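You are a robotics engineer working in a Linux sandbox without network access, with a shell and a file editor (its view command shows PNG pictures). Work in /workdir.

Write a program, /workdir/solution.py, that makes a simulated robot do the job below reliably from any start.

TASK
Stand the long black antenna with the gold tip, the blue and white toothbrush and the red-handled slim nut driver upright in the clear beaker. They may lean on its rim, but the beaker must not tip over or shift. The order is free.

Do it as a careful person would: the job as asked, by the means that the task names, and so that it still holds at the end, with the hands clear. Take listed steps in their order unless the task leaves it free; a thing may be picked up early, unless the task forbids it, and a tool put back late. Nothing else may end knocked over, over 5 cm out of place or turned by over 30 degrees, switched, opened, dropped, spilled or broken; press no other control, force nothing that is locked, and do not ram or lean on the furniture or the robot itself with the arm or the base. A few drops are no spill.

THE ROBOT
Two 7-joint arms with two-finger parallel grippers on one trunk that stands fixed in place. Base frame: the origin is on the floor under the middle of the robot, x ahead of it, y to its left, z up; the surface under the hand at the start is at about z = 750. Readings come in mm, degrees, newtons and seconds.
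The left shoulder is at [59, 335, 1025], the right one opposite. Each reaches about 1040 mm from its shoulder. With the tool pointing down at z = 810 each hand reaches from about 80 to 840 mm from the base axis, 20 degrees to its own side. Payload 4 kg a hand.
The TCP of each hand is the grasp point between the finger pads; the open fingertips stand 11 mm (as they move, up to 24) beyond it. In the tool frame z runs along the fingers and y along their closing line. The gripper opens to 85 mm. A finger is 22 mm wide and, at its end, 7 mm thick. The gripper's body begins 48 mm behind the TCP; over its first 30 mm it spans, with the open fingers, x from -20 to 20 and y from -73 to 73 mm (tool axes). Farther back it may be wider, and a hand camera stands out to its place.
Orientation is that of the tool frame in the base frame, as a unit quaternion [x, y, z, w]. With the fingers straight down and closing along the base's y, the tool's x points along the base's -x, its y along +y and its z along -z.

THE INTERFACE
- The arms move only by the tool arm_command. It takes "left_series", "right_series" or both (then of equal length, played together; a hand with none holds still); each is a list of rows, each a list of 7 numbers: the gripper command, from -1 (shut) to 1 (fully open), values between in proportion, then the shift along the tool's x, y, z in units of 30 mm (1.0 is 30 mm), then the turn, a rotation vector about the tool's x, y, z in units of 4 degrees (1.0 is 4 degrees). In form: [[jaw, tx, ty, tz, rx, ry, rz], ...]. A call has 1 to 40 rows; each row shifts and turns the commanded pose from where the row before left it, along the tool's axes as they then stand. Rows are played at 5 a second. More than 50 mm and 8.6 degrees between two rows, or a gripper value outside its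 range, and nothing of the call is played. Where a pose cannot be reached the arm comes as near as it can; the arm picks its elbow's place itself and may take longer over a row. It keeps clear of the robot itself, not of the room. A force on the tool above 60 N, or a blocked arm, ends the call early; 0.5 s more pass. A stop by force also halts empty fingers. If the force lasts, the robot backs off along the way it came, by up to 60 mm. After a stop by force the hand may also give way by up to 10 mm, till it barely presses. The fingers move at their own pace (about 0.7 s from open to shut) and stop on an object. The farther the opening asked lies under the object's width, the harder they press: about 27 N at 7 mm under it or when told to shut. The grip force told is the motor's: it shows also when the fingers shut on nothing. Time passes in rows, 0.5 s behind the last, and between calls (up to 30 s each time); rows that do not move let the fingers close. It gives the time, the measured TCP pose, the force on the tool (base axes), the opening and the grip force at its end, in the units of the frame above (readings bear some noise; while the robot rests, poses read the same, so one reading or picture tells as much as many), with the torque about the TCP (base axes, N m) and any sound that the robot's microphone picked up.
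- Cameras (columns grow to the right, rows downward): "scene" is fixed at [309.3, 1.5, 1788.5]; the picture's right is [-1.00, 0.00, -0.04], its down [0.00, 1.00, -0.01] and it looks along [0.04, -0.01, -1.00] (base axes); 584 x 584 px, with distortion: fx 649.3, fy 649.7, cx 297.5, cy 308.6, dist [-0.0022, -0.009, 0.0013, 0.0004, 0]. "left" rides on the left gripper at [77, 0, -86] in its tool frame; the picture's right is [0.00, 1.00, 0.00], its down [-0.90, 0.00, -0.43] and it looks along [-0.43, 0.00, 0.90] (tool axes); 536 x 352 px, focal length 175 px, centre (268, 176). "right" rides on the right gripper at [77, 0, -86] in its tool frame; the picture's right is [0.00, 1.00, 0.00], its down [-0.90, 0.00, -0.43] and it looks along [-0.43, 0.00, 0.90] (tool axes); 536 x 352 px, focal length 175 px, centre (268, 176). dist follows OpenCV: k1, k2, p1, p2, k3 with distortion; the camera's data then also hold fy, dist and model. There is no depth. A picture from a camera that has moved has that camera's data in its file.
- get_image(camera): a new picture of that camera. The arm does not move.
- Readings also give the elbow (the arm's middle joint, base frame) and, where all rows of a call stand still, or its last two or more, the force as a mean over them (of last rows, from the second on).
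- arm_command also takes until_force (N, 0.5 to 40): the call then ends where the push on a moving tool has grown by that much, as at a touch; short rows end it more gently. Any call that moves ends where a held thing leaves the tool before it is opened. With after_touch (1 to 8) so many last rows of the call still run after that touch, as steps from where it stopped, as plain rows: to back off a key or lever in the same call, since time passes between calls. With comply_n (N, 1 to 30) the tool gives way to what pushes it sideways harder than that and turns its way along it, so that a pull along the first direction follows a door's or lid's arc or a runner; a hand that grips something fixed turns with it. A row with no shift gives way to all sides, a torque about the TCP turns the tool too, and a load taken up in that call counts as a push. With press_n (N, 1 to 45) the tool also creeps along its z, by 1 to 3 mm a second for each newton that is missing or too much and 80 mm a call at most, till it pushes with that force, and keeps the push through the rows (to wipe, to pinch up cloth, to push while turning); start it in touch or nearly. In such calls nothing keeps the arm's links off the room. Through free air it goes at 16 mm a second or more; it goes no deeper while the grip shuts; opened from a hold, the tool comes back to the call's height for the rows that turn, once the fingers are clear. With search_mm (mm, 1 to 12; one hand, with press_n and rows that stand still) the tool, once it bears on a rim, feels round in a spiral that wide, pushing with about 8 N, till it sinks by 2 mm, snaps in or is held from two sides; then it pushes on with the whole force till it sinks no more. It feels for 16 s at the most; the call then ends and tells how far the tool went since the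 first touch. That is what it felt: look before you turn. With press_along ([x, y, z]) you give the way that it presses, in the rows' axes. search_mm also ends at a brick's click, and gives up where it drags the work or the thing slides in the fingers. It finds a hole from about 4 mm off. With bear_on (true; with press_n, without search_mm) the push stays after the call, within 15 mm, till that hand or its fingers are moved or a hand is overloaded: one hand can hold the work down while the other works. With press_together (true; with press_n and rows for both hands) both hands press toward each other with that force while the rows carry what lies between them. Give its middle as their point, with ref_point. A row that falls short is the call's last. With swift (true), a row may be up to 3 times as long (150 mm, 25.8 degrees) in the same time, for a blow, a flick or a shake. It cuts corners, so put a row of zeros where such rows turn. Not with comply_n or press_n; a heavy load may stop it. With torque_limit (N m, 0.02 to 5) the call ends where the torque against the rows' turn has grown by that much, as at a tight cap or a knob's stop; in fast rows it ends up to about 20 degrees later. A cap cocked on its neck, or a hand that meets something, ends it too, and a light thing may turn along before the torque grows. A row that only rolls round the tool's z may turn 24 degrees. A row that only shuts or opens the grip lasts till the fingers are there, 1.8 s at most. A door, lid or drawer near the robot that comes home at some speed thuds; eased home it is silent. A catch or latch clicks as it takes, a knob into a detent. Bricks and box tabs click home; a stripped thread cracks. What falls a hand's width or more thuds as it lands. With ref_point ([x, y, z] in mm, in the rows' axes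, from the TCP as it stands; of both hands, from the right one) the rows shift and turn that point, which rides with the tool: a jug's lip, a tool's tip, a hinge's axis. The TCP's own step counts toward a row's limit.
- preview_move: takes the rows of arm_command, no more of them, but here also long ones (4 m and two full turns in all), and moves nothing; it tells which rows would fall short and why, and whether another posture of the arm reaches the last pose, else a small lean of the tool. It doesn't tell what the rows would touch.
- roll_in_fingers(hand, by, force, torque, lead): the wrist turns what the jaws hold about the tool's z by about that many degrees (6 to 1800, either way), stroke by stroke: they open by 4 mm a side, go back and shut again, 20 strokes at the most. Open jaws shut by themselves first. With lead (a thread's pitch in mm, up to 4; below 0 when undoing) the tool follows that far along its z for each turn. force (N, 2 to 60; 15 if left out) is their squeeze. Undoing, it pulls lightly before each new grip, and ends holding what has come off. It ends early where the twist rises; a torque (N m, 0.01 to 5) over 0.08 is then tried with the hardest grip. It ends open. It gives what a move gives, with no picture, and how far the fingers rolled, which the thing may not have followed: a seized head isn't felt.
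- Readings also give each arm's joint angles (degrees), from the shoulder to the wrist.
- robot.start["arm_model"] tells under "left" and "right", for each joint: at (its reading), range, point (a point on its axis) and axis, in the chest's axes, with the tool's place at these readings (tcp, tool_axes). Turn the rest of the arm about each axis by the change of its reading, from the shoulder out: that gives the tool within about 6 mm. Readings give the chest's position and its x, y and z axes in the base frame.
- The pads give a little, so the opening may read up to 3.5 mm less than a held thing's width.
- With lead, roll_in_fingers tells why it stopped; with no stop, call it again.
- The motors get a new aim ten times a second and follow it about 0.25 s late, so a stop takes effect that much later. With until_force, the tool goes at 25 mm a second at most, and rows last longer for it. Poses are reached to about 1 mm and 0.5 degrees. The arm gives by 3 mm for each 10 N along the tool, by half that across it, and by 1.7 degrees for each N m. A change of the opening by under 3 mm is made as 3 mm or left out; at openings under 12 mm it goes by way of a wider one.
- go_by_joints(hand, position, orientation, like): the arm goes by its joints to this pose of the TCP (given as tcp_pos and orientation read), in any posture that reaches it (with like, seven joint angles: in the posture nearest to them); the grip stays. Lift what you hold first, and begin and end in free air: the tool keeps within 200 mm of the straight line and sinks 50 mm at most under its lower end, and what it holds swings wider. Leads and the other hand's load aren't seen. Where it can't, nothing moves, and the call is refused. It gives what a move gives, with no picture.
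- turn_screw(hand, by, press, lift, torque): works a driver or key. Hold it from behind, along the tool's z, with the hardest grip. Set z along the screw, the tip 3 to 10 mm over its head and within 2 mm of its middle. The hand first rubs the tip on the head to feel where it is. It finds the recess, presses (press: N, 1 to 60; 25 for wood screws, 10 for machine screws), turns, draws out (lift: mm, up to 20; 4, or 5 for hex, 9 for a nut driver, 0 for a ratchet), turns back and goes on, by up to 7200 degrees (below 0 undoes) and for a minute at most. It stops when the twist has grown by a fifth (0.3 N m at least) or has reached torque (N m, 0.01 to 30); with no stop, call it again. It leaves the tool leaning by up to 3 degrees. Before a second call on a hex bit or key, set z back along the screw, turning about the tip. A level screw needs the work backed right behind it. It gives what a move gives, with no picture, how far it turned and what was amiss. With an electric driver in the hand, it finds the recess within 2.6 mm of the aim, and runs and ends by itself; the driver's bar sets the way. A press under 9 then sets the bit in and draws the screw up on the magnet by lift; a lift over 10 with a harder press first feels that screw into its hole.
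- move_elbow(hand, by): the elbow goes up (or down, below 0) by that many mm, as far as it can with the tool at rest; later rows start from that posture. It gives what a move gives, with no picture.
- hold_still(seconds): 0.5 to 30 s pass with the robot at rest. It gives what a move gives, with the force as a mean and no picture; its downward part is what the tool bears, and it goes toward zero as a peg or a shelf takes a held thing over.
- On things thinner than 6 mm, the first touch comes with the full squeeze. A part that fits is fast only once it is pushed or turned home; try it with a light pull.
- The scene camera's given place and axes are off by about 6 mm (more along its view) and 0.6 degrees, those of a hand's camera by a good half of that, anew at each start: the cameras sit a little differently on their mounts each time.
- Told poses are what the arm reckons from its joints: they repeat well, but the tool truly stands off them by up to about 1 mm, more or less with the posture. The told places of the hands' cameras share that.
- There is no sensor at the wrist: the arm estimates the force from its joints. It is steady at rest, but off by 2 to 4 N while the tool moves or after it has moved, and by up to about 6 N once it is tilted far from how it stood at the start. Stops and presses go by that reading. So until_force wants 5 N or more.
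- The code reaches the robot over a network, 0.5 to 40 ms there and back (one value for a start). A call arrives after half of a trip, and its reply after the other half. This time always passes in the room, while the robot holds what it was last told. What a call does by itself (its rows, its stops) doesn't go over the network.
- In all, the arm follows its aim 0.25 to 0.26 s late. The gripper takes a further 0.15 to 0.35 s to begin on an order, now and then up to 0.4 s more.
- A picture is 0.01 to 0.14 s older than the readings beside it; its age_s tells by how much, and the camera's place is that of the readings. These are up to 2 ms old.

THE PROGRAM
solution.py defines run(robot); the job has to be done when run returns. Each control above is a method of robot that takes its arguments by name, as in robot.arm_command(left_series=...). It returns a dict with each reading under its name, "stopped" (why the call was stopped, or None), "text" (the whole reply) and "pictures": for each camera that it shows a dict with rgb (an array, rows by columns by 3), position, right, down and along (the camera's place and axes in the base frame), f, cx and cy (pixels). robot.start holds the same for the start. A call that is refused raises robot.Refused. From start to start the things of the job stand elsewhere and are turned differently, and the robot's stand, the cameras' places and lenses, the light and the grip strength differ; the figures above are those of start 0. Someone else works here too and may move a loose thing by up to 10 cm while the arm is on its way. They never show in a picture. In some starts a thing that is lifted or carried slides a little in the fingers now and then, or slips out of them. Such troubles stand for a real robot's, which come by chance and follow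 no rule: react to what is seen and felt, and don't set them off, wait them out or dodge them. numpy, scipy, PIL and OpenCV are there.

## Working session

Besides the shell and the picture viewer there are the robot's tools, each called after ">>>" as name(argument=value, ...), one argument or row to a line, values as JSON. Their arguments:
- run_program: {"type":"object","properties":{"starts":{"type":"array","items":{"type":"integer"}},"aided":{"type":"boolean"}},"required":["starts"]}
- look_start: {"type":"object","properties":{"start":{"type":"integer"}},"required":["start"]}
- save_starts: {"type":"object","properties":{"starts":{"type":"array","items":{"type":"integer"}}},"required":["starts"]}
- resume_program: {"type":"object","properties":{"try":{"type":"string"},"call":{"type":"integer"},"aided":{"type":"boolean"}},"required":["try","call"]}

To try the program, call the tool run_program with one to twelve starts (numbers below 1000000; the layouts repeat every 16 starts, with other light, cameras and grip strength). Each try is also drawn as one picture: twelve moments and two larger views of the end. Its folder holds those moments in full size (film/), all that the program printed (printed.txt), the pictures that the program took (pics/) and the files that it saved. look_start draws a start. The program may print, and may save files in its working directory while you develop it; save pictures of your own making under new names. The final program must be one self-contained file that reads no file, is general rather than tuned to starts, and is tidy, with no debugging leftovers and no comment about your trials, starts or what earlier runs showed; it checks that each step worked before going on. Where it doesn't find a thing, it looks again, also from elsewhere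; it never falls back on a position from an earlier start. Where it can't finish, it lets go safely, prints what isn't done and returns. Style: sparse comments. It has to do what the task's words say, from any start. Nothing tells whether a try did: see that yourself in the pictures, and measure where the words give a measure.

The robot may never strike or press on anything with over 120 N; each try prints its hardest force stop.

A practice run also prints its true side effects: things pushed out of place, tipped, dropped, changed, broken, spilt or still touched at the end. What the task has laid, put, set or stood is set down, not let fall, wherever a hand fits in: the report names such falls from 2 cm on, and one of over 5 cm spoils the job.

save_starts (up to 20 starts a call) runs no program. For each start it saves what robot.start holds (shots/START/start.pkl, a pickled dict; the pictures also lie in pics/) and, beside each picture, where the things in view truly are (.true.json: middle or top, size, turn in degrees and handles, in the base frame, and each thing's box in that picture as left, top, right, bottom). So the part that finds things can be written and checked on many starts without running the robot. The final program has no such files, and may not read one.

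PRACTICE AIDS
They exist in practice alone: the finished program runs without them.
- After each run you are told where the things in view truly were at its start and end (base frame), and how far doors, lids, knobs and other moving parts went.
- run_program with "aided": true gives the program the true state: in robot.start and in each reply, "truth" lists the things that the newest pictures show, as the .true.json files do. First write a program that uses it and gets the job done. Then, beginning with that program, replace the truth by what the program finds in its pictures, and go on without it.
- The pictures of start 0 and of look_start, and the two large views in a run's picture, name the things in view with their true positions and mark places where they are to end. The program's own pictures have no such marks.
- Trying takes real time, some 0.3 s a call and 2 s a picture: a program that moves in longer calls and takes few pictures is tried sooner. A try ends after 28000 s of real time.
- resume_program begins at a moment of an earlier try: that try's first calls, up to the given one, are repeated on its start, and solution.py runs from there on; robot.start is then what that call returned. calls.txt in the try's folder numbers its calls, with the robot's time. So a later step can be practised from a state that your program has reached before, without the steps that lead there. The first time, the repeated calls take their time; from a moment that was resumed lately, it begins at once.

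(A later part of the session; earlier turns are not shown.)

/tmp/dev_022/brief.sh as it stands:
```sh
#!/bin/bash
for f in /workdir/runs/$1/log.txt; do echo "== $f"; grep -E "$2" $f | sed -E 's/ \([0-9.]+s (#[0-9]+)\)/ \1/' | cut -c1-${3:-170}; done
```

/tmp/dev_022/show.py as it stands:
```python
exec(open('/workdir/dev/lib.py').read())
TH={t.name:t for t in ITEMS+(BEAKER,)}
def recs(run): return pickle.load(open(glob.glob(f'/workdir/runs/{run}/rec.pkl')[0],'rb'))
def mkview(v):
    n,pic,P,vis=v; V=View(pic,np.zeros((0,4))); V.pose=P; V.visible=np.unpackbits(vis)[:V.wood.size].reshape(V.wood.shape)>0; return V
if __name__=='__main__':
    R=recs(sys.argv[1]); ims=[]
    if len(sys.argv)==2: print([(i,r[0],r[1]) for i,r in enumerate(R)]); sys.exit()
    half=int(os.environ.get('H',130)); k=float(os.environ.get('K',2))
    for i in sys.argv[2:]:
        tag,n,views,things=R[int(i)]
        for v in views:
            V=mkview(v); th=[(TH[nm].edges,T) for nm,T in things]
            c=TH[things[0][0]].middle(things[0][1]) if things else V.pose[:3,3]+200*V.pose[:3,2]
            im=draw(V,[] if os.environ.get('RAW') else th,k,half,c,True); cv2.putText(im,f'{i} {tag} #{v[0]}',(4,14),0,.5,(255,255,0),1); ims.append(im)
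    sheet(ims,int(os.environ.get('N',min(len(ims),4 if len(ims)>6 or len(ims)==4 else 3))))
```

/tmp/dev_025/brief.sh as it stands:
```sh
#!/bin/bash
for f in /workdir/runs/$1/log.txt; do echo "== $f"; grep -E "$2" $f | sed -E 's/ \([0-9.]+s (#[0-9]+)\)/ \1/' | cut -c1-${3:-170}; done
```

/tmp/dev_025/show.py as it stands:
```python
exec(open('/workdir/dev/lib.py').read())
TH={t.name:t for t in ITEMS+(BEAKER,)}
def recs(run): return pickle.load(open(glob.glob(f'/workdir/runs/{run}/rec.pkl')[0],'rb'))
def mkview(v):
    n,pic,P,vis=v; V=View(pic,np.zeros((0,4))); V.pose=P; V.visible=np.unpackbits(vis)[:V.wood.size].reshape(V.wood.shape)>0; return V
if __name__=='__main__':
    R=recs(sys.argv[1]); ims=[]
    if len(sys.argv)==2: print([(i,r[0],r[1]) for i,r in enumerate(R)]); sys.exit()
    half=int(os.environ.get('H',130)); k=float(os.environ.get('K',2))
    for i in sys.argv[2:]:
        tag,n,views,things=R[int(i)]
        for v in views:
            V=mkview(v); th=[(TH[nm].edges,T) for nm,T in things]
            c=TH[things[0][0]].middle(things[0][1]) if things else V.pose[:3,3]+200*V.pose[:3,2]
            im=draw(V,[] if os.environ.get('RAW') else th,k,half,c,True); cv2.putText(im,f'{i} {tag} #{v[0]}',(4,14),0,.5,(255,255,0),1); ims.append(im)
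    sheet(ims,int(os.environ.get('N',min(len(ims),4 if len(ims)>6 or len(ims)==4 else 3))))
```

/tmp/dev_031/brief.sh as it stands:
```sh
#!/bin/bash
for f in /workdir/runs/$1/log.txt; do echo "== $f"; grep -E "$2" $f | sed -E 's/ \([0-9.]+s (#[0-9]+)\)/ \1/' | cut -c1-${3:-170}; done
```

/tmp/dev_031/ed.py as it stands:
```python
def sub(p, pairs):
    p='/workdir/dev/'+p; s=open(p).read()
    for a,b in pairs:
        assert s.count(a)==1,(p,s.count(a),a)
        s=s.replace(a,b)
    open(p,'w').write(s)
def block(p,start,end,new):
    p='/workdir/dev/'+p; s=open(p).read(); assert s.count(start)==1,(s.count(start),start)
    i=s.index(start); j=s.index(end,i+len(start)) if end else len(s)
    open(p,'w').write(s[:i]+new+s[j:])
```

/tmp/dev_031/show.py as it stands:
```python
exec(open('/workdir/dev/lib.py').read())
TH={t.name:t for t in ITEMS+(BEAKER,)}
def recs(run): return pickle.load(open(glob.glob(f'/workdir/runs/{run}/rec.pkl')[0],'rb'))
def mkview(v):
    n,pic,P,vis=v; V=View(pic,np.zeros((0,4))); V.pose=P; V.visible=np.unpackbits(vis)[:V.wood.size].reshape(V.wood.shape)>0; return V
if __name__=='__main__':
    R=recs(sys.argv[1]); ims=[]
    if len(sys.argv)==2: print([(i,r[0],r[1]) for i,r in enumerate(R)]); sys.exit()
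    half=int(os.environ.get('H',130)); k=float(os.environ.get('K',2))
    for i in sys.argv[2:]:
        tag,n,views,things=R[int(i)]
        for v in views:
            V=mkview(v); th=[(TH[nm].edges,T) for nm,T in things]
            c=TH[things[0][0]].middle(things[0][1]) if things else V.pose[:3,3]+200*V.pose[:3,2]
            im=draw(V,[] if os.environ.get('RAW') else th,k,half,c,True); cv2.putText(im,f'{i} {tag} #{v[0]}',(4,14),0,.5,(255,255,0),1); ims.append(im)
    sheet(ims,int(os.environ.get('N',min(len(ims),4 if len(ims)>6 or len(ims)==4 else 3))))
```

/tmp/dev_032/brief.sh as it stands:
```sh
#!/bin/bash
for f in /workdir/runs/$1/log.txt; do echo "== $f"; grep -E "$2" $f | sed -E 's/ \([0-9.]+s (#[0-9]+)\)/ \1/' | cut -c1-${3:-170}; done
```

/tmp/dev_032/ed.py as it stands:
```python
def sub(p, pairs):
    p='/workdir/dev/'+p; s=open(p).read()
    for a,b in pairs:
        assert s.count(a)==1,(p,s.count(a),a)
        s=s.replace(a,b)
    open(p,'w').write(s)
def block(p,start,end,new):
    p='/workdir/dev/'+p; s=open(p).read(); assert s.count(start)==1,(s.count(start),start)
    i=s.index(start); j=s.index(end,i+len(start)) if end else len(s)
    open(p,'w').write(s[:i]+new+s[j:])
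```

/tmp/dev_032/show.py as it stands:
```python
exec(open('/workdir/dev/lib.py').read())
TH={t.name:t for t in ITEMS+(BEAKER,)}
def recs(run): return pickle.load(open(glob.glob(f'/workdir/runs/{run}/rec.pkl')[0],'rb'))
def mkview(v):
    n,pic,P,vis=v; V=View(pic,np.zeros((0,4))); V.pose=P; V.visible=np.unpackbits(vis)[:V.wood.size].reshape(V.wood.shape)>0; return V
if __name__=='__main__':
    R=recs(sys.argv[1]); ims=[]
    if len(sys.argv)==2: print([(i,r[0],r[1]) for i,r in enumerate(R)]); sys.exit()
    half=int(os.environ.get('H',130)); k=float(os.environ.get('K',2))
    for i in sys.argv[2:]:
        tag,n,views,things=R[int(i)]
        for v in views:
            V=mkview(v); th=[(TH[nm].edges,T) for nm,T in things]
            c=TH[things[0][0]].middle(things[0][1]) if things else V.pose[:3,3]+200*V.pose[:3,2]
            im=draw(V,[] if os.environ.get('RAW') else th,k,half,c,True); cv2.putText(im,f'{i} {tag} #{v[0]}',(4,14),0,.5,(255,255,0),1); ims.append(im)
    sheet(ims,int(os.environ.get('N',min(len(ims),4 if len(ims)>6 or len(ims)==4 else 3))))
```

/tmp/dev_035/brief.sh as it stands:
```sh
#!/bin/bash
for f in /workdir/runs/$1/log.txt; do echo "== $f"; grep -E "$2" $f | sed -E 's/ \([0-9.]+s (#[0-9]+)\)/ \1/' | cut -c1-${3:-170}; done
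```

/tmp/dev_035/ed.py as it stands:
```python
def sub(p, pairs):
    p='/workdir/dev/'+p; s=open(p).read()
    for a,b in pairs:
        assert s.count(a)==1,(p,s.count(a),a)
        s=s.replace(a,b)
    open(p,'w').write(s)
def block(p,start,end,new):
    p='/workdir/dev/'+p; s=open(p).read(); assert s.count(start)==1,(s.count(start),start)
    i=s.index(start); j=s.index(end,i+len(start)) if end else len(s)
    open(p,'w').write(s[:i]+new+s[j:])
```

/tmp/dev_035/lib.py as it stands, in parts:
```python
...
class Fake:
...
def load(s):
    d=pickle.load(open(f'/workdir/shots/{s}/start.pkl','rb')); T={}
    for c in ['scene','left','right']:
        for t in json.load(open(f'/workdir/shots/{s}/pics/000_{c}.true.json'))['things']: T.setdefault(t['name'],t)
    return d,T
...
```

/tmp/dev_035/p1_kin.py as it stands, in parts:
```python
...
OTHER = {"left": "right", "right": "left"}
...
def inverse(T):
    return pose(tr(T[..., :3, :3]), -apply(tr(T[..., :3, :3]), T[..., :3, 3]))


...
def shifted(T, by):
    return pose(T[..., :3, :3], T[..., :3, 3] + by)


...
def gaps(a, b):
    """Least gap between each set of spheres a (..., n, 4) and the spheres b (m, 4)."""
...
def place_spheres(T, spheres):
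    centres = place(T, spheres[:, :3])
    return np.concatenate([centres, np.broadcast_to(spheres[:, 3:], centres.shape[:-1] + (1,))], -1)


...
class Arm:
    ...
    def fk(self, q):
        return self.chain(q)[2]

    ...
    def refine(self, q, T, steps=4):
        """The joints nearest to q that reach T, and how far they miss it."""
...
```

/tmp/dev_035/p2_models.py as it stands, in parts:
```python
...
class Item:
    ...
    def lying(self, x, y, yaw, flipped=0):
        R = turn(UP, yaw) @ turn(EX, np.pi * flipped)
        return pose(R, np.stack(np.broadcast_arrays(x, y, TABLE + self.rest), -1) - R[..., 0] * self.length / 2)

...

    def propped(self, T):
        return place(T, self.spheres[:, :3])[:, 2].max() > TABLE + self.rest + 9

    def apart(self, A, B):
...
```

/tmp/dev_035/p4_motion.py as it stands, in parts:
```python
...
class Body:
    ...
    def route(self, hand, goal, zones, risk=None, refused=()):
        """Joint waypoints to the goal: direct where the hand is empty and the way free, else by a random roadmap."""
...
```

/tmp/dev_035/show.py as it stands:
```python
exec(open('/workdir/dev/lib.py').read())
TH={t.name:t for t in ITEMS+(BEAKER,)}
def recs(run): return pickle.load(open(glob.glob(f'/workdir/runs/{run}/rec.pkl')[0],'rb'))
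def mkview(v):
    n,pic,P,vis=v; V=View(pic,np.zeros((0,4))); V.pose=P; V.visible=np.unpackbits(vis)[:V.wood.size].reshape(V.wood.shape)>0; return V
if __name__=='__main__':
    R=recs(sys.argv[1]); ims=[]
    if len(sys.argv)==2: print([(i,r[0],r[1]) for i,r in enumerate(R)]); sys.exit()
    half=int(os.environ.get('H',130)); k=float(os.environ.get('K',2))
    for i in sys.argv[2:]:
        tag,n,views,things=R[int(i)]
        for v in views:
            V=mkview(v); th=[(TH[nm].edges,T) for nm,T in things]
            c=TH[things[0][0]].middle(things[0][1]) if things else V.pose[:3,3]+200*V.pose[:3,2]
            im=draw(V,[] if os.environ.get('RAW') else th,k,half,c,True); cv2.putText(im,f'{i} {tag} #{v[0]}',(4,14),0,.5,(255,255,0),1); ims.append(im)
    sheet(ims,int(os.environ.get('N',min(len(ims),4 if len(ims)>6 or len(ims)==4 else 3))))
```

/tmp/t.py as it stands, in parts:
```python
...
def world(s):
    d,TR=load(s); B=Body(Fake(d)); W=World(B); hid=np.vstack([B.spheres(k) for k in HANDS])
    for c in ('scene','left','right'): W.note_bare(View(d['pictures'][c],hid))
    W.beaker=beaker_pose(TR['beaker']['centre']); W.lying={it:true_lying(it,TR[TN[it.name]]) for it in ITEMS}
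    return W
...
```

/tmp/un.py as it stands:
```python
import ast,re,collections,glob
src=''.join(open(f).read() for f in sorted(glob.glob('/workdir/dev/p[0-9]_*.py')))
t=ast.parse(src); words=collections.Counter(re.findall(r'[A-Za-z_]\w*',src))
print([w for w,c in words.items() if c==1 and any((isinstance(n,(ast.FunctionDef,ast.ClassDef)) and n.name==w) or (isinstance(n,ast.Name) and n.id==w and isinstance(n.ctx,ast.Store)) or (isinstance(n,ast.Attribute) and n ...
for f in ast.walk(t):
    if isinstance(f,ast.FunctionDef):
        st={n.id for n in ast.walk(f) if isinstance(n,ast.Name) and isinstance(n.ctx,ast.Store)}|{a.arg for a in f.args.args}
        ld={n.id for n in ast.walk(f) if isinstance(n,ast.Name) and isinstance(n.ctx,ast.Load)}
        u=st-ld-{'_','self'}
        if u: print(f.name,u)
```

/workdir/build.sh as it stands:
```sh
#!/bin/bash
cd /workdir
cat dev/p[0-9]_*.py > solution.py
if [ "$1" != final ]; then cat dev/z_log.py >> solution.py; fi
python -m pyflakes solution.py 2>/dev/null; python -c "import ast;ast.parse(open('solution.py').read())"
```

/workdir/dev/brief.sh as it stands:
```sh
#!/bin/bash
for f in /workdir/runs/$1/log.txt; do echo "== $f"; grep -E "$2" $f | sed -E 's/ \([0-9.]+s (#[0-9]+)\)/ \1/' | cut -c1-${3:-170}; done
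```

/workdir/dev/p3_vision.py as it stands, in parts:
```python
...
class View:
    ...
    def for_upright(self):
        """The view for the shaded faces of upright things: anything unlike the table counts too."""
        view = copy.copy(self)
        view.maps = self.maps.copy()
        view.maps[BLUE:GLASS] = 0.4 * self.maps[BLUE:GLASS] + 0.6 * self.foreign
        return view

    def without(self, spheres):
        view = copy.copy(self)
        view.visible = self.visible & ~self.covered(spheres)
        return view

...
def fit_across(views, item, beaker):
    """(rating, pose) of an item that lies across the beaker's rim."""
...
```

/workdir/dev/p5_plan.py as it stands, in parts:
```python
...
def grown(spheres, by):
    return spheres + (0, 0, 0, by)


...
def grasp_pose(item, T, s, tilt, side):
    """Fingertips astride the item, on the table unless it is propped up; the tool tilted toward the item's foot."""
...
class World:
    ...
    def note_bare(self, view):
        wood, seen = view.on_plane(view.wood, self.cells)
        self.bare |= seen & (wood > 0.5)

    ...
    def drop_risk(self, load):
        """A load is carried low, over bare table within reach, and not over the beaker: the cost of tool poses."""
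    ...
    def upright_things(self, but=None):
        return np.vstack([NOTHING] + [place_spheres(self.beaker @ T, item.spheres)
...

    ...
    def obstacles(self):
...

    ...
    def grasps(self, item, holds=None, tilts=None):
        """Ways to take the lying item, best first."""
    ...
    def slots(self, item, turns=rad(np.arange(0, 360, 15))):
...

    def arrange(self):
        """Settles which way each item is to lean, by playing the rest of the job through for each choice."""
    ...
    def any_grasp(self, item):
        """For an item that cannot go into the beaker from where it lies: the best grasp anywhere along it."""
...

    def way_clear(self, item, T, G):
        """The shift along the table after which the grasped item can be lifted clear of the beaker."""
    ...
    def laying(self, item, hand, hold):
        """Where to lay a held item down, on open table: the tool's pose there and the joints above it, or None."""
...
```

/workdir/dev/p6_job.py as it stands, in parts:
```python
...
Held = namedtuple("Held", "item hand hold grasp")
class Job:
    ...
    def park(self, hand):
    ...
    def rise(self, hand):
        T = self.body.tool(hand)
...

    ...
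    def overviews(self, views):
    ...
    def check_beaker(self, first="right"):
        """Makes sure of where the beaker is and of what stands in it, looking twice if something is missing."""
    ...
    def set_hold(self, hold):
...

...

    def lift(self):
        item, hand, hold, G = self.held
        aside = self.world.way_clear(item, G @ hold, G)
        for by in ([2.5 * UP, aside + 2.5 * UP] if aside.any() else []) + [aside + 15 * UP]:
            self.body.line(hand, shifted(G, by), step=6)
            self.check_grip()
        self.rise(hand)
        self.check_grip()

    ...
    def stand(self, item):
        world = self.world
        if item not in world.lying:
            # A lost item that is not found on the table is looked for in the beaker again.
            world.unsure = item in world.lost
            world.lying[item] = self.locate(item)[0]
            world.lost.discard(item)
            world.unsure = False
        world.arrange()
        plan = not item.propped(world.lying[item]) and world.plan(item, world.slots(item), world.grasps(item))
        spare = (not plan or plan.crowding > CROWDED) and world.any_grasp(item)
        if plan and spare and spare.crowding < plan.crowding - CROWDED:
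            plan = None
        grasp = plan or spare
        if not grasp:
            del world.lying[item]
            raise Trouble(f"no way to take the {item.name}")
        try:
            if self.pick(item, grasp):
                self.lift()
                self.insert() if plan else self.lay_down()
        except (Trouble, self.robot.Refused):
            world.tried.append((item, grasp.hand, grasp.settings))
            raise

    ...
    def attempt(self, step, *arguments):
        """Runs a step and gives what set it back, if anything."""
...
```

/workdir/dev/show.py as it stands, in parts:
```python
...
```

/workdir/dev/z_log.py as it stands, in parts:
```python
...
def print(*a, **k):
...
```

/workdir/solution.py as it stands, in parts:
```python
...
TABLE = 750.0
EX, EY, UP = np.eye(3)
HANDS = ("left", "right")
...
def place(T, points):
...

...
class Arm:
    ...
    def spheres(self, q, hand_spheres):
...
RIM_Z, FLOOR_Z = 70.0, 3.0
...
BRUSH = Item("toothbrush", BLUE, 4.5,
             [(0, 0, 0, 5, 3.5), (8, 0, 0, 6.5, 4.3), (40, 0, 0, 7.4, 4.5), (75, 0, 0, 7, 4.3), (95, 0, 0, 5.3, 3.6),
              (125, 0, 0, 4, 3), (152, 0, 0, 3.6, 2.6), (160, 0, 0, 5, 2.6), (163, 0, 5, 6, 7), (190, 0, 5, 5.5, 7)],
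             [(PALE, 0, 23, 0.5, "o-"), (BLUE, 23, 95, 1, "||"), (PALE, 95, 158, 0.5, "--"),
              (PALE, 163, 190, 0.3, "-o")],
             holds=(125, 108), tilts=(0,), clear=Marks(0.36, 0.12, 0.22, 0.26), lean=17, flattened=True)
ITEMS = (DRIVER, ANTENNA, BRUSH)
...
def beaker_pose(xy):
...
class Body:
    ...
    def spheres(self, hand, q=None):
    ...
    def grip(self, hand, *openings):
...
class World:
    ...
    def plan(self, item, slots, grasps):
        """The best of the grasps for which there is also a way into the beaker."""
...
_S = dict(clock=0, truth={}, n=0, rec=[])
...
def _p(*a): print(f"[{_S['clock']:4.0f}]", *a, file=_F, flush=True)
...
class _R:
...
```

```bash
cd /workdir; cut -c1-230 runs/036_start339/log.txt | head -60
```

```text
[ 542] fit_beaker check_beaker [ 512.  -435.2] q0.38 (0.1s #24)
[ 542] fit_standing nut driver global=True q0.29 mid[ 520.7 -445.3  831.2] foot[ 11.6 -10.3   3.3] lean2.5@178 TRUE[522, -446, 831] y37 t90 z754 (0.7s #24)
[ 542] presence nut driver True 0.54 q0.29 (1.9s #24)
[ 542] fit_standing antenna global=True q0.38 mid[ 533.  -408.3  854.8] foot[ 8.7 11.4  3.6] lean9.9@53 TRUE[543, -399, 854] y-123 t92 z749 (1.2s #24)
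[ 542] presence antenna True 0.63 q0.38 (3.5s #24)
[ 542] fit_standing toothbrush global=True q0.09 mid[ 503.2 -408.9  843.5] foot[13.8  3.9  4.1] lean19.8@136 TRUE[528, -430, 828] y-49 t16 z818 (0.9s #24)
[ 542] fit_across toothbrush 0.44 [ 529.9 -432.3  824.5] (0.3s #24)
[ 542] check_contents 
      IN nut driver foot[ 11.6 -10.3   3.3] lean2.5@178 mid[ 520.7 -445.3  831.2] TRUE[522, -446, 831] y37 t90 z754
      IN antenna foot[ 8.7 11.4  3.6] lean9.9@53 mid[ 533.  -408.3  854.8] TRUE[543, -399, 854] y-123 t92 z749 lost=['toothbrush'] (9.1s #24)
[ 542] check_beaker beaker [ 512.5 -435.1] TRUE[513, -435, 785] y-4 t0 z750 (10.1s #24)
[ 542] arrange {'nut driver': -50, 'antenna': 35, 'toothbrush': -180} (0.4s #24)
[ 542] any_grasp toothbrush (0.9, 'right', 146, 0, 1, 0.0) (0.8s #24)
[ 577] recognise toothbrush [ 529.5 -431.1  824.5] yaw-49 q0.59 e0.47 TRUE[528, -430, 828] y-49 t16 z818 (0.0s #36)
[ 579] recognise toothbrush [ 530.1 -431.9  824.5] yaw-49 q0.53 e0.39 TRUE[528, -430, 828] y-49 t16 z818 (0.0s #38)
[ 580] recognise toothbrush [ 530.  -431.7  824.5] yaw-49 q0.49 e0.44 TRUE[528, -430, 828] y-49 t16 z818 (0.0s #40)
[ 584] pick toothbrush True w11.5 F28.3 z89.0 (0.5s #42)
[ 587] laying [480.  -15.  774.2] (0.1s #44)
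[ 587] BARRED right [105] [[14.0, 236.0, 323.0, 249.0, -9.0, -77.0], [29.0, 206.0, 330.0, 245.0, 285.0, 254.0]]
[ 587] BARRED right [75] [[14.0, 236.0, 323.0, 249.0, -9.0, -47.0], [29.0, 206.0, 330.0, 245.0, 285.0, 284.0]]
[ 587] PRINT Setback: no free way for the right arm
[ 587] laying [480.  -15.  774.2] (0.1s #44)
[ 587] BARRED right [105] [[14.0, 236.0, 323.0, 249.0, -9.0, -77.0], [29.0, 206.0, 330.0, 245.0, 285.0, 254.0]]
[ 587] BARRED right [75] [[14.0, 236.0, 323.0, 249.0, -9.0, -47.0], [29.0, 206.0, 330.0, 245.0, 285.0, 284.0]]
[ 587] PRINT Setback: no free way for the right arm
[ 587] laying [480.  -15.  774.2] (0.1s #44)
[ 587] BARRED right [105] [[14.0, 236.0, 323.0, 249.0, -9.0, -77.0], [29.0, 206.0, 330.0, 245.0, 285.0, 254.0]]
[ 587] BARRED right [75] [[14.0, 236.0, 323.0, 249.0, -9.0, -47.0], [29.0, 206.0, 330.0, 245.0, 285.0, 284.0]]
[ 587] PRINT Setback: no free way for the right arm
[ 587] laying [480.  -15.  774.2] (0.1s #44)
[ 587] BARRED right [105] [[14.0, 236.0, 323.0, 249.0, -9.0, -77.0], [29.0, 206.0, 330.0, 245.0, 285.0, 254.0]]
[ 587] BARRED right [75] [[14.0, 236.0, 323.0, 249.0, -9.0, -47.0], [29.0, 206.0, 330.0, 245.0, 285.0, 284.0]]
[ 587] PRINT Setback: no free way for the right arm
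[ 587] laying [480.  -15.  774.2] (0.1s #44)
[ 587] BARRED right [105] [[14.0, 236.0, 323.0, 249.0, -9.0, -77.0], [29.0, 206.0, 330.0, 245.0, 285.0, 254.0]]
[ 587] BARRED right [75] [[14.0, 236.0, 323.0, 249.0, -9.0, -47.0], [29.0, 206.0, 330.0, 245.0, 285.0, 284.0]]
[ 587] PRINT Setback: no free way for the right arm
[ 587] laying [480.  -15.  774.2] (0.1s #44)
[ 587] BARRED right [105] [[14.0, 236.0, 323.0, 249.0, -9.0, -77.0], [29.0, 206.0, 330.0, 245.0, 285.0, 254.0]]
[ 587] BARRED right [75] [[14.0, 236.0, 323.0, 249.0, -9.0, -47.0], [29.0, 206.0, 330.0, 245.0, 285.0, 284.0]]
[ 587] PRINT Setback: no free way for the right arm
[ 587] BARRED right [105] [[14.0, 236.0, 323.0, 249.0, -9.0, -77.0], [133.0, 215.0, 219.0, 180.0, 256.0, 183.0]]
[ 587] BARRED right [75] [[14.0, 236.0, 323.0, 249.0, -9.0, -47.0], [133.0, 215.0, 219.0, 180.0, 256.0, 213.0]]
[ 618] BARRED right [105] [[14.0, 236.0, 323.0, 249.0, -9.0, -77.0], [133.0, 215.0, 219.0, 180.0, 256.0, 183.0]]
[ 618] BARRED right [75] [[14.0, 236.0, 323.0, 249.0, -9.0, -47.0], [133.0, 215.0, 219.0, 180.0, 256.0, 213.0]]
[ 618] Traceback (most recent call last):
  File "solution.py", line 1354, in travel
    body.travel(hand, q, [solid, world.halo()], risk, self.check_grip)
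    ~~~~~~~~~~~^^^^^^^^^^^^^^^^^^^^^^^^^^^^^^^^^^^^^^^^^^^^^^^^^^^^^^^
  File "solution.py", line 978, in travel
    while leg := self.follow(hand, self.route(hand, goal, zones, risk, refused), check):
                                   ~~~~~~~~~~^^^^^^^^^^^^^^^^^^^^^^^^^^^^^^^^^^
  File "solution.py", line 1907, in _rt
    try: return _route(b, hand, goal, zones, *a)
                ~~~~~~^^^^^^^^^^^^^^^^^^^^^^^^^^
  File "solution.py", line 956, in route
    raise Barred(f"no free way for the {hand} arm")
<run_path>.Barred: no free way for the right arm

During handling of the above exception, another exception occurred:
```

```bash
cd /workdir/dev && python3 - <<'E'
exec(open('ed.py').read())
sub('p6_job.py',[('''        for by in ([2.5 * UP, aside + 2.5 * UP] if aside.any() else []) + [aside + 15 * UP]:
''','''        height = 160 if G[2, 3] > TABLE + RIM_Z else 15
        for by in ([2.5 * UP, aside + 2.5 * UP] if aside.any() else []) + [aside + height * UP]:
'''),
('''    def lift(self):
''','''    def lift(self):
        """Lifts the item clear of the beaker; one that lay on the rim goes straight up past the others' tops."""
''')])
E
cd /workdir && ./build.sh && cat >> solution.py <<'E'

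def run(robot):
    R=_R(robot); R.start=dict(robot.start)
    j=Job(R); w=j.world
    try:
        j.body.grip('left',85); j.body.grip('right',85)
        w.beaker=beaker_pose((513,-435)); w.lost=set(ITEMS); w.unsure=True
        for v in next(iter(j.overviews(()))): pass
        j.check_beaker()
        for _ in range(6):
            if BRUSH not in w.standing or w.unsure: j.attempt(j.advance,BRUSH)
        for h in HANDS: j.park(h)
    except Exception: _p(_tb.format_exc())
    _pickle.dump(_S['rec'], open('rec.pkl', 'wb'))
E
```

```text
(no output)
```

>>> resume_program(
  try="035_start339",
  call=222,
  aided=true,
)

```text
start 339: the program ran to its end; ended at 1180 s after 330 calls; force stops 0; side effects: none; picture: runs/037_start339/film.png
truly, at the start (base frame, mm): toothbrush middle [609.0, -67.0, 758.0], turned 129.0 degrees; beaker middle [513.0, -434.0, 785.0], turned -4.0 degrees; nut driver middle [259.0, 21.0, 759.0], turned -83.0 degrees; long antenna middle [373.0, -132.0, 755.0], turned -22.0 degrees; sponge middle [340.0, -380.0, 766.0]; cleaning dish middle [340.0, -530.0, 763.0], turned 180.0 degrees; front right bare motor middle [612.0, -284.0, 771.0], turned to -0.0 degrees (shut 0.0, open 360.0); third head strap link middle [670.0, -90.0, 762.0], turned to -0.0 degrees (shut -60.0, open 60.0); front left bare motor middle [663.0, -442.0, 771.0], turned to 0.0 degrees (shut 0.0, open 360.0); fourth head strap link middle [691.0, -64.0, 762.0], turned to -0.0 degrees (shut -60.0, open 60.0)
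truly, at the end (base frame, mm): toothbrush middle [435.0, 0.0, 755.0], turned 90.0 degrees; beaker middle [513.0, -435.0, 785.0], turned -4.0 degrees; nut driver middle [522.0, -446.0, 831.0], turned 22.0 degrees; long antenna middle [543.0, -399.0, 854.0], turned -123.0 degrees; cleaning dish middle [340.0, -530.0, 763.0], turned 180.0 degrees; pliers middle [372.0, -680.0, 758.0], turned -100.0 degrees; dish cloth middle [399.0, 520.0, 751.0], its own corners [[534.0, 681.0, 751.0], [240.0, 654.0, 752.0], [262.0, 361.0, 751.0], [560.0, 383.0, 752.0]], 100% lying open; sponge middle [340.0, -380.0, 766.0]
truly, parts that move: front right bare motor turns from 0 (shut) to 360 (open) degrees: -0 at the start, -0 to -0 on the way, -0 at the end; third head strap link turns from -60 (shut) to 60 (open) degrees: -0 at the start, -0 to 1.8 on the way, 1.8 at the end; front left bare motor turns from 0 (shut) to 360 (open) degrees: 0 at the start, 0 to 0 on the way, 0 at the end; fourth head strap link turns from -60 (shut) to 60 (open) degrees: -0 at the start, -0 to 0.4 on the way, 0.3 at the end; rear right bare motor turns from 0 (shut) to 360 (open) degrees: -0 at the start, -0 to -0 on the way, -0 at the end; second head strap link turns from -60 (shut) to 60 (open) degrees: -0 at the start, -0 to 0.1 on the way, 0.1 at the end; first head strap link turns from -60 (shut) to 60 (open) degrees: -0 at the start, -3.2 to -0 on the way, -3.2 at the end; rear left bare motor turns from 0 (shut) to 360 (open) degrees: 0 at the start, 0 to 0 on the way, 0 at the end
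Setback: the toothbrush is not in the fingers
Setback: the toothbrush is not in the fingers
Setback: the toothbrush is not in the fingers
```

```bash
cd /workdir && dev/brief.sh '037_*' "PRINT|STOP|BARRED|pick |plan |SLIP|resting|laying|any_grasp|across|has_moved|wide=True|presence tooth|lower" 200
```

```text
== /workdir/runs/037_start339/log.txt
[ 544] presence toothbrush False 0.11 q0.11 #24
[ 591] fit_resting toothbrush q0.60 flat0.54 ends[[464.0, -324.0, 758.0], [352.0, -170.0, 760.0]] TRUE[408, -247, 758] y126 t11 z749 #42
[ 591] plan toothbrush (4.5, 'left', 125, 0, -1) #42
[ 631] pick toothbrush True w9.9 F28.0 z24.1 #62
[ 638]   STOP 65 go_by_joints stopped (left hand): the held thing left the tool; the commanded pose is no | None
[ 638] SLIP toothbrush mid [ 455. -195.  869.] axis [-0.6  0.8 -0. ]
[ 638] PRINT Setback: the toothbrush is not in the fingers
[ 694] presence toothbrush False 0.12 q0.12 #95
[ 740] fit_resting toothbrush q0.59 flat0.56 ends[[508.0, -276.0, 757.0], [413.0, -111.0, 759.0]] TRUE[460, -192, 758] y120 t0 z750 #112
[ 740] plan toothbrush (3.6, 'right', 125, 0, -1) #112
[ 761] pick toothbrush True w9.9 F27.3 z24.7 #122
[ 767]   STOP 125 go_by_joints stopped (right hand): the held thing left the tool; the commanded pose is n | None
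[ 767] SLIP toothbrush mid [ 446. -146.  866.] axis [-0.4  0.9  0.1]
[ 767] PRINT Setback: the toothbrush is not in the fingers
[ 802] presence toothbrush False 0.14 q0.14 #143
[ 844] fit_resting toothbrush q0.60 flat0.58 ends[[482.0, -185.0, 756.0], [393.0, -16.0, 759.0]] TRUE[437, -99, 758] y118 t0 z750 #160
[ 844] plan toothbrush (4.0, 'left', 125, 0, -1) #160
[ 884] pick toothbrush True w9.9 F27.7 z24.2 #180
[ 895]   STOP 185 go_by_joints stopped (left hand): the held thing left the tool; the commanded pose is no | None
[ 895] SLIP toothbrush mid [ 459. -196.  937.] axis [0.8 0.5 0.4]
[ 895] PRINT Setback: the toothbrush is not in the fingers
[ 946] presence toothbrush False 0.10 q0.10 #213
[ 988] fit_resting toothbrush q0.65 flat0.23 ends[[563.0, -152.0, 751.0], [740.0, -97.0, 796.0]] TRUE[653, -122, 767] y17 t168 z740 #231
[ 988] any_grasp toothbrush (1.0, 'right', 98, 0, -1, 0.0) #231
[1005] pick toothbrush True w12.4 F27.8 z36.6 #241
[1008] laying [435.  -15.  774.7] #243
[1020]   STOP 247 arm_command stopped in row 10 (right hand): the force on the tool changed by as much as | None
[1036] fit_resting toothbrush q0.61 flat0.43 ends[[349.0, -64.0, 752.0], [515.0, 29.0, 761.0]] TRUE[431, -16, 755] y30 t174 z741 #257
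[1036] any_grasp toothbrush (0.4, 'right', 122, 0, -1, 0.0) #257
[1055] pick toothbrush True w9.9 F28.1 z25.9 #267
[1058] laying [435.   30.  775.3] #269
[1072]   STOP 273 arm_command stopped in row 13 (right hand): the force on the tool changed by as much as | None
[1104] fit_resting toothbrush q0.53 flat0.33 ends[[435.0, -92.0, 753.0], [434.0, 98.0, 762.0]] TRUE[434, 3, 755] y90 t174 z741 #291
[1104] any_grasp toothbrush (0.4, 'left', 122, 0, 1, 0.0) #291
[1124] pick toothbrush True w9.9 F28.0 z26.7 #302
[1128] laying [435.   30.  775.1] #304
[1137]   STOP 307 arm_command stopped in row 11 (left hand): the force on the tool changed by as much as  | None
[1168] fit_resting toothbrush q0.55 flat0.19 ends[[435.0, -95.0, 755.0], [432.0, 95.0, 766.0]] TRUE[435, 0, 755] y90 t174 z741 #324
```

```bash
cd /workdir/dev && python3 - <<'E'
exec(open('ed.py').read())
sub('p2_models.py',[('''    def propped(self, T):
        return place(T, self.spheres[:, :3])[:, 2].max() > TABLE + self.rest + 9
''','''    def propped(self, T, by=9):
        return place(T, self.spheres[:, :3])[:, 2].max() > TABLE + self.rest + by
''')])
sub('p6_job.py',[('''plan = not item.propped(world.lying[item]) and world.plan(''','''plan = not item.propped(world.lying[item], 25) and world.plan(''')])
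E
cd /workdir && cat > dev/exp8.py <<'E'

def run(robot):
    R=_R(robot); R.start=dict(robot.start)
    j=Job(R); w=j.world
    try:
        j.body.grip('left',85); j.body.grip('right',85)
        for h in HANDS: j.rise(h)
        w.beaker=beaker_pose((513,-435)); w.lost=set(ITEMS); w.unsure=True
        for v in next(iter(j.overviews(()))): pass
        j.check_beaker()
        for _ in range(7):
            if BRUSH not in w.standing or w.unsure: j.attempt(j.advance,BRUSH)
        for h in HANDS: j.park(h)
    except Exception: _p(_tb.format_exc())
    _pickle.dump(_S['rec'], open('rec.pkl', 'wb'))
E
./build.sh && cat dev/exp8.py >> solution.py; head -3 runs/037_start339/calls.txt; tail -3 runs/037_start339/calls.txt; head -3 runs/036_start339/calls.txt; tail -2 runs/036_start339/calls.txt
```

```text
1 6.6 s go_by_joints
2 8.7 s go_by_joints
3 10.9 s go_by_joints
550 1175.9 s go_by_joints
551 1177.9 s go_by_joints
552 1179.9 s go_by_joints
1 6.6 s go_by_joints
2 8.7 s go_by_joints
3 10.9 s go_by_joints
266 587.0 s arm_command
267 617.8 s go_by_joints
```

>>> resume_program(
  try="035_start339",
  call=227,
  aided=true,
)

```text
start 339: the program ran to its end; ended at 1310 s after 384 calls; force stops 0; side effects: none; picture: runs/038_start339/film.png
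truly, at the start (base frame, mm): toothbrush middle [609.0, -67.0, 758.0], turned 129.0 degrees; beaker middle [513.0, -434.0, 785.0], turned -4.0 degrees; nut driver middle [259.0, 21.0, 759.0], turned -83.0 degrees; long antenna middle [373.0, -132.0, 755.0], turned -22.0 degrees; sponge middle [340.0, -380.0, 766.0]; cleaning dish middle [340.0, -530.0, 763.0], turned 180.0 degrees; front right bare motor middle [612.0, -284.0, 771.0], turned to -0.0 degrees (shut 0.0, open 360.0); third head strap link middle [670.0, -90.0, 762.0], turned to -0.0 degrees (shut -60.0, open 60.0); front left bare motor middle [663.0, -442.0, 771.0], turned to 0.0 degrees (shut 0.0, open 360.0); fourth head strap link middle [691.0, -64.0, 762.0], turned to -0.0 degrees (shut -60.0, open 60.0)
truly, at the end (base frame, mm): toothbrush middle [435.0, -33.0, 758.0], turned -6.0 degrees; beaker middle [513.0, -435.0, 785.0], turned -4.0 degrees; nut driver middle [522.0, -446.0, 831.0], turned 23.0 degrees; long antenna middle [543.0, -399.0, 854.0], turned -123.0 degrees; front right bare motor middle [612.0, -284.0, 771.0], turned to -0.0 degrees (shut 0.0, open 360.0); third head strap link middle [670.0, -90.0, 762.0], turned to -0.0 degrees (shut -60.0, open 60.0); second head strap link middle [683.0, -119.0, 762.0], turned to -0.0 degrees (shut -60.0, open 60.0); sponge middle [340.0, -380.0, 766.0]; fourth head strap link middle [691.0, -64.0, 762.0], turned to -0.0 degrees (shut -60.0, open 60.0); first head strap link middle [709.0, -134.0, 762.0], turned to -0.0 degrees (shut -60.0, open 60.0); dish cloth middle [399.0, 520.0, 751.0], its own corners [[534.0, 681.0, 751.0], [240.0, 654.0, 752.0], [262.0, 361.0, 751.0], [560.0, 383.0, 752.0]], 100% lying open; spiral cable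 wrap middle [708.0, -102.0, 756.0], turned 112.0 degrees; fifth head strap link middle [726.0, -57.0, 762.0], turned to -0.0 degrees (shut -60.0, open 60.0); sixth head strap link middle [758.0, -62.0, 762.0], turned to -0.0 degrees (shut -60.0, open 60.0); rear right bare motor middle [754.0, -238.0, 771.0], turned to -0.0 degrees (shut 0.0, open 360.0); bare quadcopter middle [715.0, -338.0, 780.0], turned -162.0 degrees
truly, parts that move: front right bare motor turns from 0 (shut) to 360 (open) degrees: -0 at the start, -0 to -0 on the way, -0 at the end; third head strap link turns from -60 (shut) to 60 (open) degrees: -0 at the start, -0 to -0 on the way, -0 at the end; front left bare motor turns from 0 (shut) to 360 (open) degrees: 0 at the start, 0 to 0 on the way, -0 at the end; fourth head strap link turns from -60 (shut) to 60 (open) degrees: -0 at the start, -0 to -0 on the way, -0 at the end; rear right bare motor turns from 0 (shut) to 360 (open) degrees: -0 at the start, -0 to -0 on the way, -0 at the end; second head strap link turns from -60 (shut) to 60 (open) degrees: -0 at the start, -0 to -0 on the way, -0 at the end; first head strap link turns from -60 (shut) to 60 (open) degrees: -0 at the start, -0 to -0 on the way, -0 at the end; rear left bare motor turns from 0 (shut) to 360 (open) degrees: 0 at the start, 0 to 0 on the way, -0 at the end
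Setback: the toothbrush is not in the fingers
Setback: the toothbrush is not in the fingers
Setback: the toothbrush is not in the fingers
Setback: the toothbrush is not in the fingers
Setback: the toothbrush is not in the fingers
Setback: the toothbrush is not in the fingers
Setback: the toothbrush is not in the fingers
```

```bash
cd /workdir; dev/brief.sh '038_*' "PRINT|STOP|BARRED|pick |plan |SLIP|resting|laying|any_grasp|across|has_moved|wide=True|lower" 170
```

```text
== /workdir/runs/038_start339/log.txt
[ 588] fit_resting toothbrush q0.56 flat0.54 ends[[466.0, -310.0, 756.0], [388.0, -136.0, 759.0]] TRUE[427, -222, 758] y114 t0 z750 #40
[ 588] plan toothbrush (4.7, 'right', 125, 0, -1) #40
[ 606]   STOP 49 arm_command stopped in row 11 (right hand): the force on the tool changed by as much as | None
[ 608] pick toothbrush True w9.9 F28.1 z24.6 #51
[ 612]   STOP 53 arm_command stopped in row 7 (right hand): the held thing left the tool; the commanded  | None
[ 612] SLIP toothbrush mid [ 429. -225.  850.] axis [-0.4  0.9 -0. ]
[ 612] PRINT Setback: the toothbrush is not in the fingers
[ 692] fit_resting toothbrush q0.56 flat0.54 ends[[448.0, -281.0, 757.0], [385.0, -102.0, 760.0]] TRUE[417, -191, 758] y109 t11 z749 #90
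[ 692] plan toothbrush (3.0, 'left', 125, 0, -1) #90
[ 730] pick toothbrush True w9.9 F27.8 z24.1 #111
[ 733]   STOP 113 arm_command stopped in row 5 (left hand): the held thing left the tool; the commanded p | None
[ 733] SLIP toothbrush mid [ 416. -191.  838.] axis [-0.3  0.9  0. ]
[ 733] PRINT Setback: the toothbrush is not in the fingers
[ 825] fit_resting toothbrush q0.57 flat0.54 ends[[447.0, -271.0, 757.0], [382.0, -93.0, 760.0]] TRUE[415, -181, 758] y110 t11 z749 #157
[ 825] plan toothbrush (3.8, 'left', 125, 0, -1) #157
[ 863] pick toothbrush True w9.9 F28.7 z24.4 #177
[ 880]   STOP 184 go_by_joints stopped (left hand): the held thing left the tool; the commanded pose is no | None
[ 880] SLIP toothbrush mid [ 399. -274.  953.] axis [0.6 0.1 0.8]
[ 880] PRINT Setback: the toothbrush is not in the fingers
[ 981] fit_resting toothbrush q0.61 flat0.23 ends[[499.0, -291.0, 756.0], [687.0, -316.0, 769.0]] TRUE[591, -304, 767] y-8 t16 z747 #232
[ 981] plan toothbrush (11.7, 'right', 125, 0, -1) #232
[ 981] any_grasp toothbrush (2.5, 'right', 38, 0, -1, 0.0) #232
[1001] pick toothbrush True w15.2 F28.3 z24.9 #242
[1004]   STOP 244 arm_command stopped in row 7 (right hand): the held thing left the tool; the commanded  | None
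[1004] SLIP toothbrush mid [ 593. -303.  860.] axis [ 1.  -0.1  0.1]
[1004] PRINT Setback: the toothbrush is not in the fingers
[1084] fit_resting toothbrush q0.60 flat0.17 ends[[498.0, -295.0, 758.0], [686.0, -318.0, 770.0]] TRUE[590, -309, 766] y-8 t15 z748 #279
[1084] plan toothbrush (10.2, 'right', 125, 0, -1) #279
[1084] any_grasp toothbrush (2.6, 'right', 38, 0, 1, 0.0) #279
[1109] pick toothbrush True w15.2 F28.0 z25.4 #290
[1112]   STOP 292 arm_command stopped in row 7 (right hand): the held thing left the tool; the commanded  | None
[1112] SLIP toothbrush mid [ 592. -310.  861.] axis [ 1.  -0.1  0.1]
[1112] PRINT Setback: the toothbrush is not in the fingers
[1189] fit_resting toothbrush q0.64 flat0.21 ends[[489.0, -299.0, 756.0], [676.0, -326.0, 776.0]] TRUE[582, -313, 766] y-8 t13 z748 #325
[1189] plan toothbrush (11.0, 'right', 108, 0, -1) #325
[1189] any_grasp toothbrush (2.6, 'right', 86, 20, -1, 0.01) #325
[1208] pick toothbrush True w13.1 F27.8 z30.2 #335
[1210]   STOP 336 arm_command stopped in row 5 (right hand): the held thing left the tool; the commanded  | None
[1210] SLIP toothbrush mid [ 583. -312.  779.] axis [ 1.  -0.1  0.1]
[1210] PRINT Setback: the toothbrush is not in the fingers
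[1281] fit_resting toothbrush q0.63 flat0.22 ends[[489.0, -300.0, 756.0], [678.0, -321.0, 767.0]] TRUE[582, -313, 766] y-7 t14 z748 #369
[1281] plan toothbrush (9.0, 'right', 108, 0, -1) #369
[1281] any_grasp toothbrush (2.6, 'right', 50, 0, -1, 0.0) #369
[1300] pick toothbrush True w15.2 F27.5 z24.9 #379
[1304] laying [390.  -15.  774.3] #381
[1307]   STOP 383 go_by_joints stopped (right hand): the held thing left the tool; the commanded pose is n | None
[1307] SLIP toothbrush mid [448. -29. 870.] axis [ 1. -0.  0.]
[1307] PRINT Setback: the toothbrush is not in the fingers
[1310] SLIP toothbrush mid [ 462. -120.  908.] axis [ 1.   0.  -0.1]
```

```bash
cd /workdir/dev && cat > /tmp/t1.py <<'E'
import os,sys
os.chdir('/workdir/dev')
__name__='x'
exec(open('show.py').read())
d,_=load(5043)
def world_for(run):
    R=recs(run); j=Job(Fake(d)); w=j.world
    for tag,n,views,things in R:
        for v in views: w.note_bare(mkview(v))
    tag,n,views,things=[r for r in R if r[0]=='survey'][0]
    w.beaker=things[-1][1]; w.standing={TH[nm]:inverse(w.beaker)@T for nm,T in things[:-1]}
    return R,j,w,[mkview(v) for v in views]
R,j,w,_=world_for('037_start339')
for tag,n,views,things in R:
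    if tag=='rest' and n>240:
        T=things[0][1]; w.lying[BRUSH]=T; w.dropped[BRUSH]=[mkview(v) for v in views]; w.arrange()
        p=w.plan(BRUSH,w.slots(BRUSH),w.grasps(BRUSH))
        print(n,'top',place(T,BRUSH.spheres[:,:3])[:,2].max().round(1),'z',T[:3,2],BRUSH.propped(T,25),p and (p.cost,p.hand,p.settings,p.crowding), p and grasp_pose(BRUSH,T,*p.settings)[2,3])
R,j,w,V=world_for('036_start339')
lv,T=fit_across([v.for_upright().without(w.upright_things()) for v in V],BRUSH,w.beaker)
w.lying[BRUSH]=T; w.dropped[BRUSH]=V
g=w.any_grasp(BRUSH); print(lv,g[:3]); G=grasp_pose(BRUSH,T,*g.settings); h=g.hand
print('aside',w.way_clear(BRUSH,T,G))
b=j.body; q=g.joints
for up in np.arange(95,161,13): q,e=b.arms[h].refine(q,shifted(G,up*UP))
print('err',e,'gaps up',gaps(place_spheres(shifted(T,np.arange(0,161,20)[:,None]*UP),BRUSH.spheres),w.upright_things()))
rd=dict(b.reading); b.reading=rd
for hh,qq in ((h,q),(OTHER[h],w.parked[OTHER[h]])):
    P=b.arms[hh].fk(qq); rd[hh+'_joint angles']=np.degrees(qq); rd[hh+'_tcp_pos']=P[:3,3]; rd[hh+'_orientation']=Rotation.from_matrix(P[:3,:3]).as_quat()
rd[h+'_grip_width']=11
del w.lying[BRUSH]; j.held=Held(BRUSH,h,None,G); j.set_hold(inverse(G)@T)
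way=w.laying(BRUSH,h,j.held.hold)
for halo in (w.halo(),grown(w.halo(),-30)):
    try: r=b.route(h,way[1],[grown(w.obstacles(),12),halo],w.drop_risk(b.load[h])); print('route',[b.arms[h].fk(x)[:3,3].round() for x in r])
    except Barred: print('barred')
E
OMP_NUM_THREADS=1 python3 /tmp/t1.py
```

```text
257 top 763.6 z [ 0.19 -0.18 -0.97] False (np.float64(4.214625492807946), 'left', (np.int64(125), np.float64(0.0), np.int64(-1)), np.float32(0.0)) 777.3173274002754
291 top 764.4 z [-0.38  0.07 -0.92] False (np.float64(4.342972695758887), 'right', (np.int64(125), np.float64(0.0), np.int64(-1)), np.float32(0.0)) 778.1766922029698
324 top 768.3 z [-0.34  0.08 -0.94] False (np.float64(4.035094624542715), 'left', (np.int64(125), np.float64(0.0), np.int64(-1)), np.float32(0.0)) 781.6993208889164
0.4510933728981009 (np.float64(0.9136121871646217), 'right', (np.int64(146), np.float64(0.0), np.int64(1)))
aside [0. 0. 0.]
err 8.410877486023072e-08 gaps up [ 0.07  4.07  8.4   8.69  6.8  15.25 32.14 47.2  58.64]
route [array([ 613., -398., 1046.]), array([ 477., -111.,  894.]), array([480., -15., 884.])]
route [array([ 594., -376., 1004.]), array([480., -15., 884.])]
```

```bash
cd /workdir && ./build.sh && awk 'length>120' dev/p[0-9]_*.py; python3 /tmp/un.py
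```

```text
['numpy', 'run']
```

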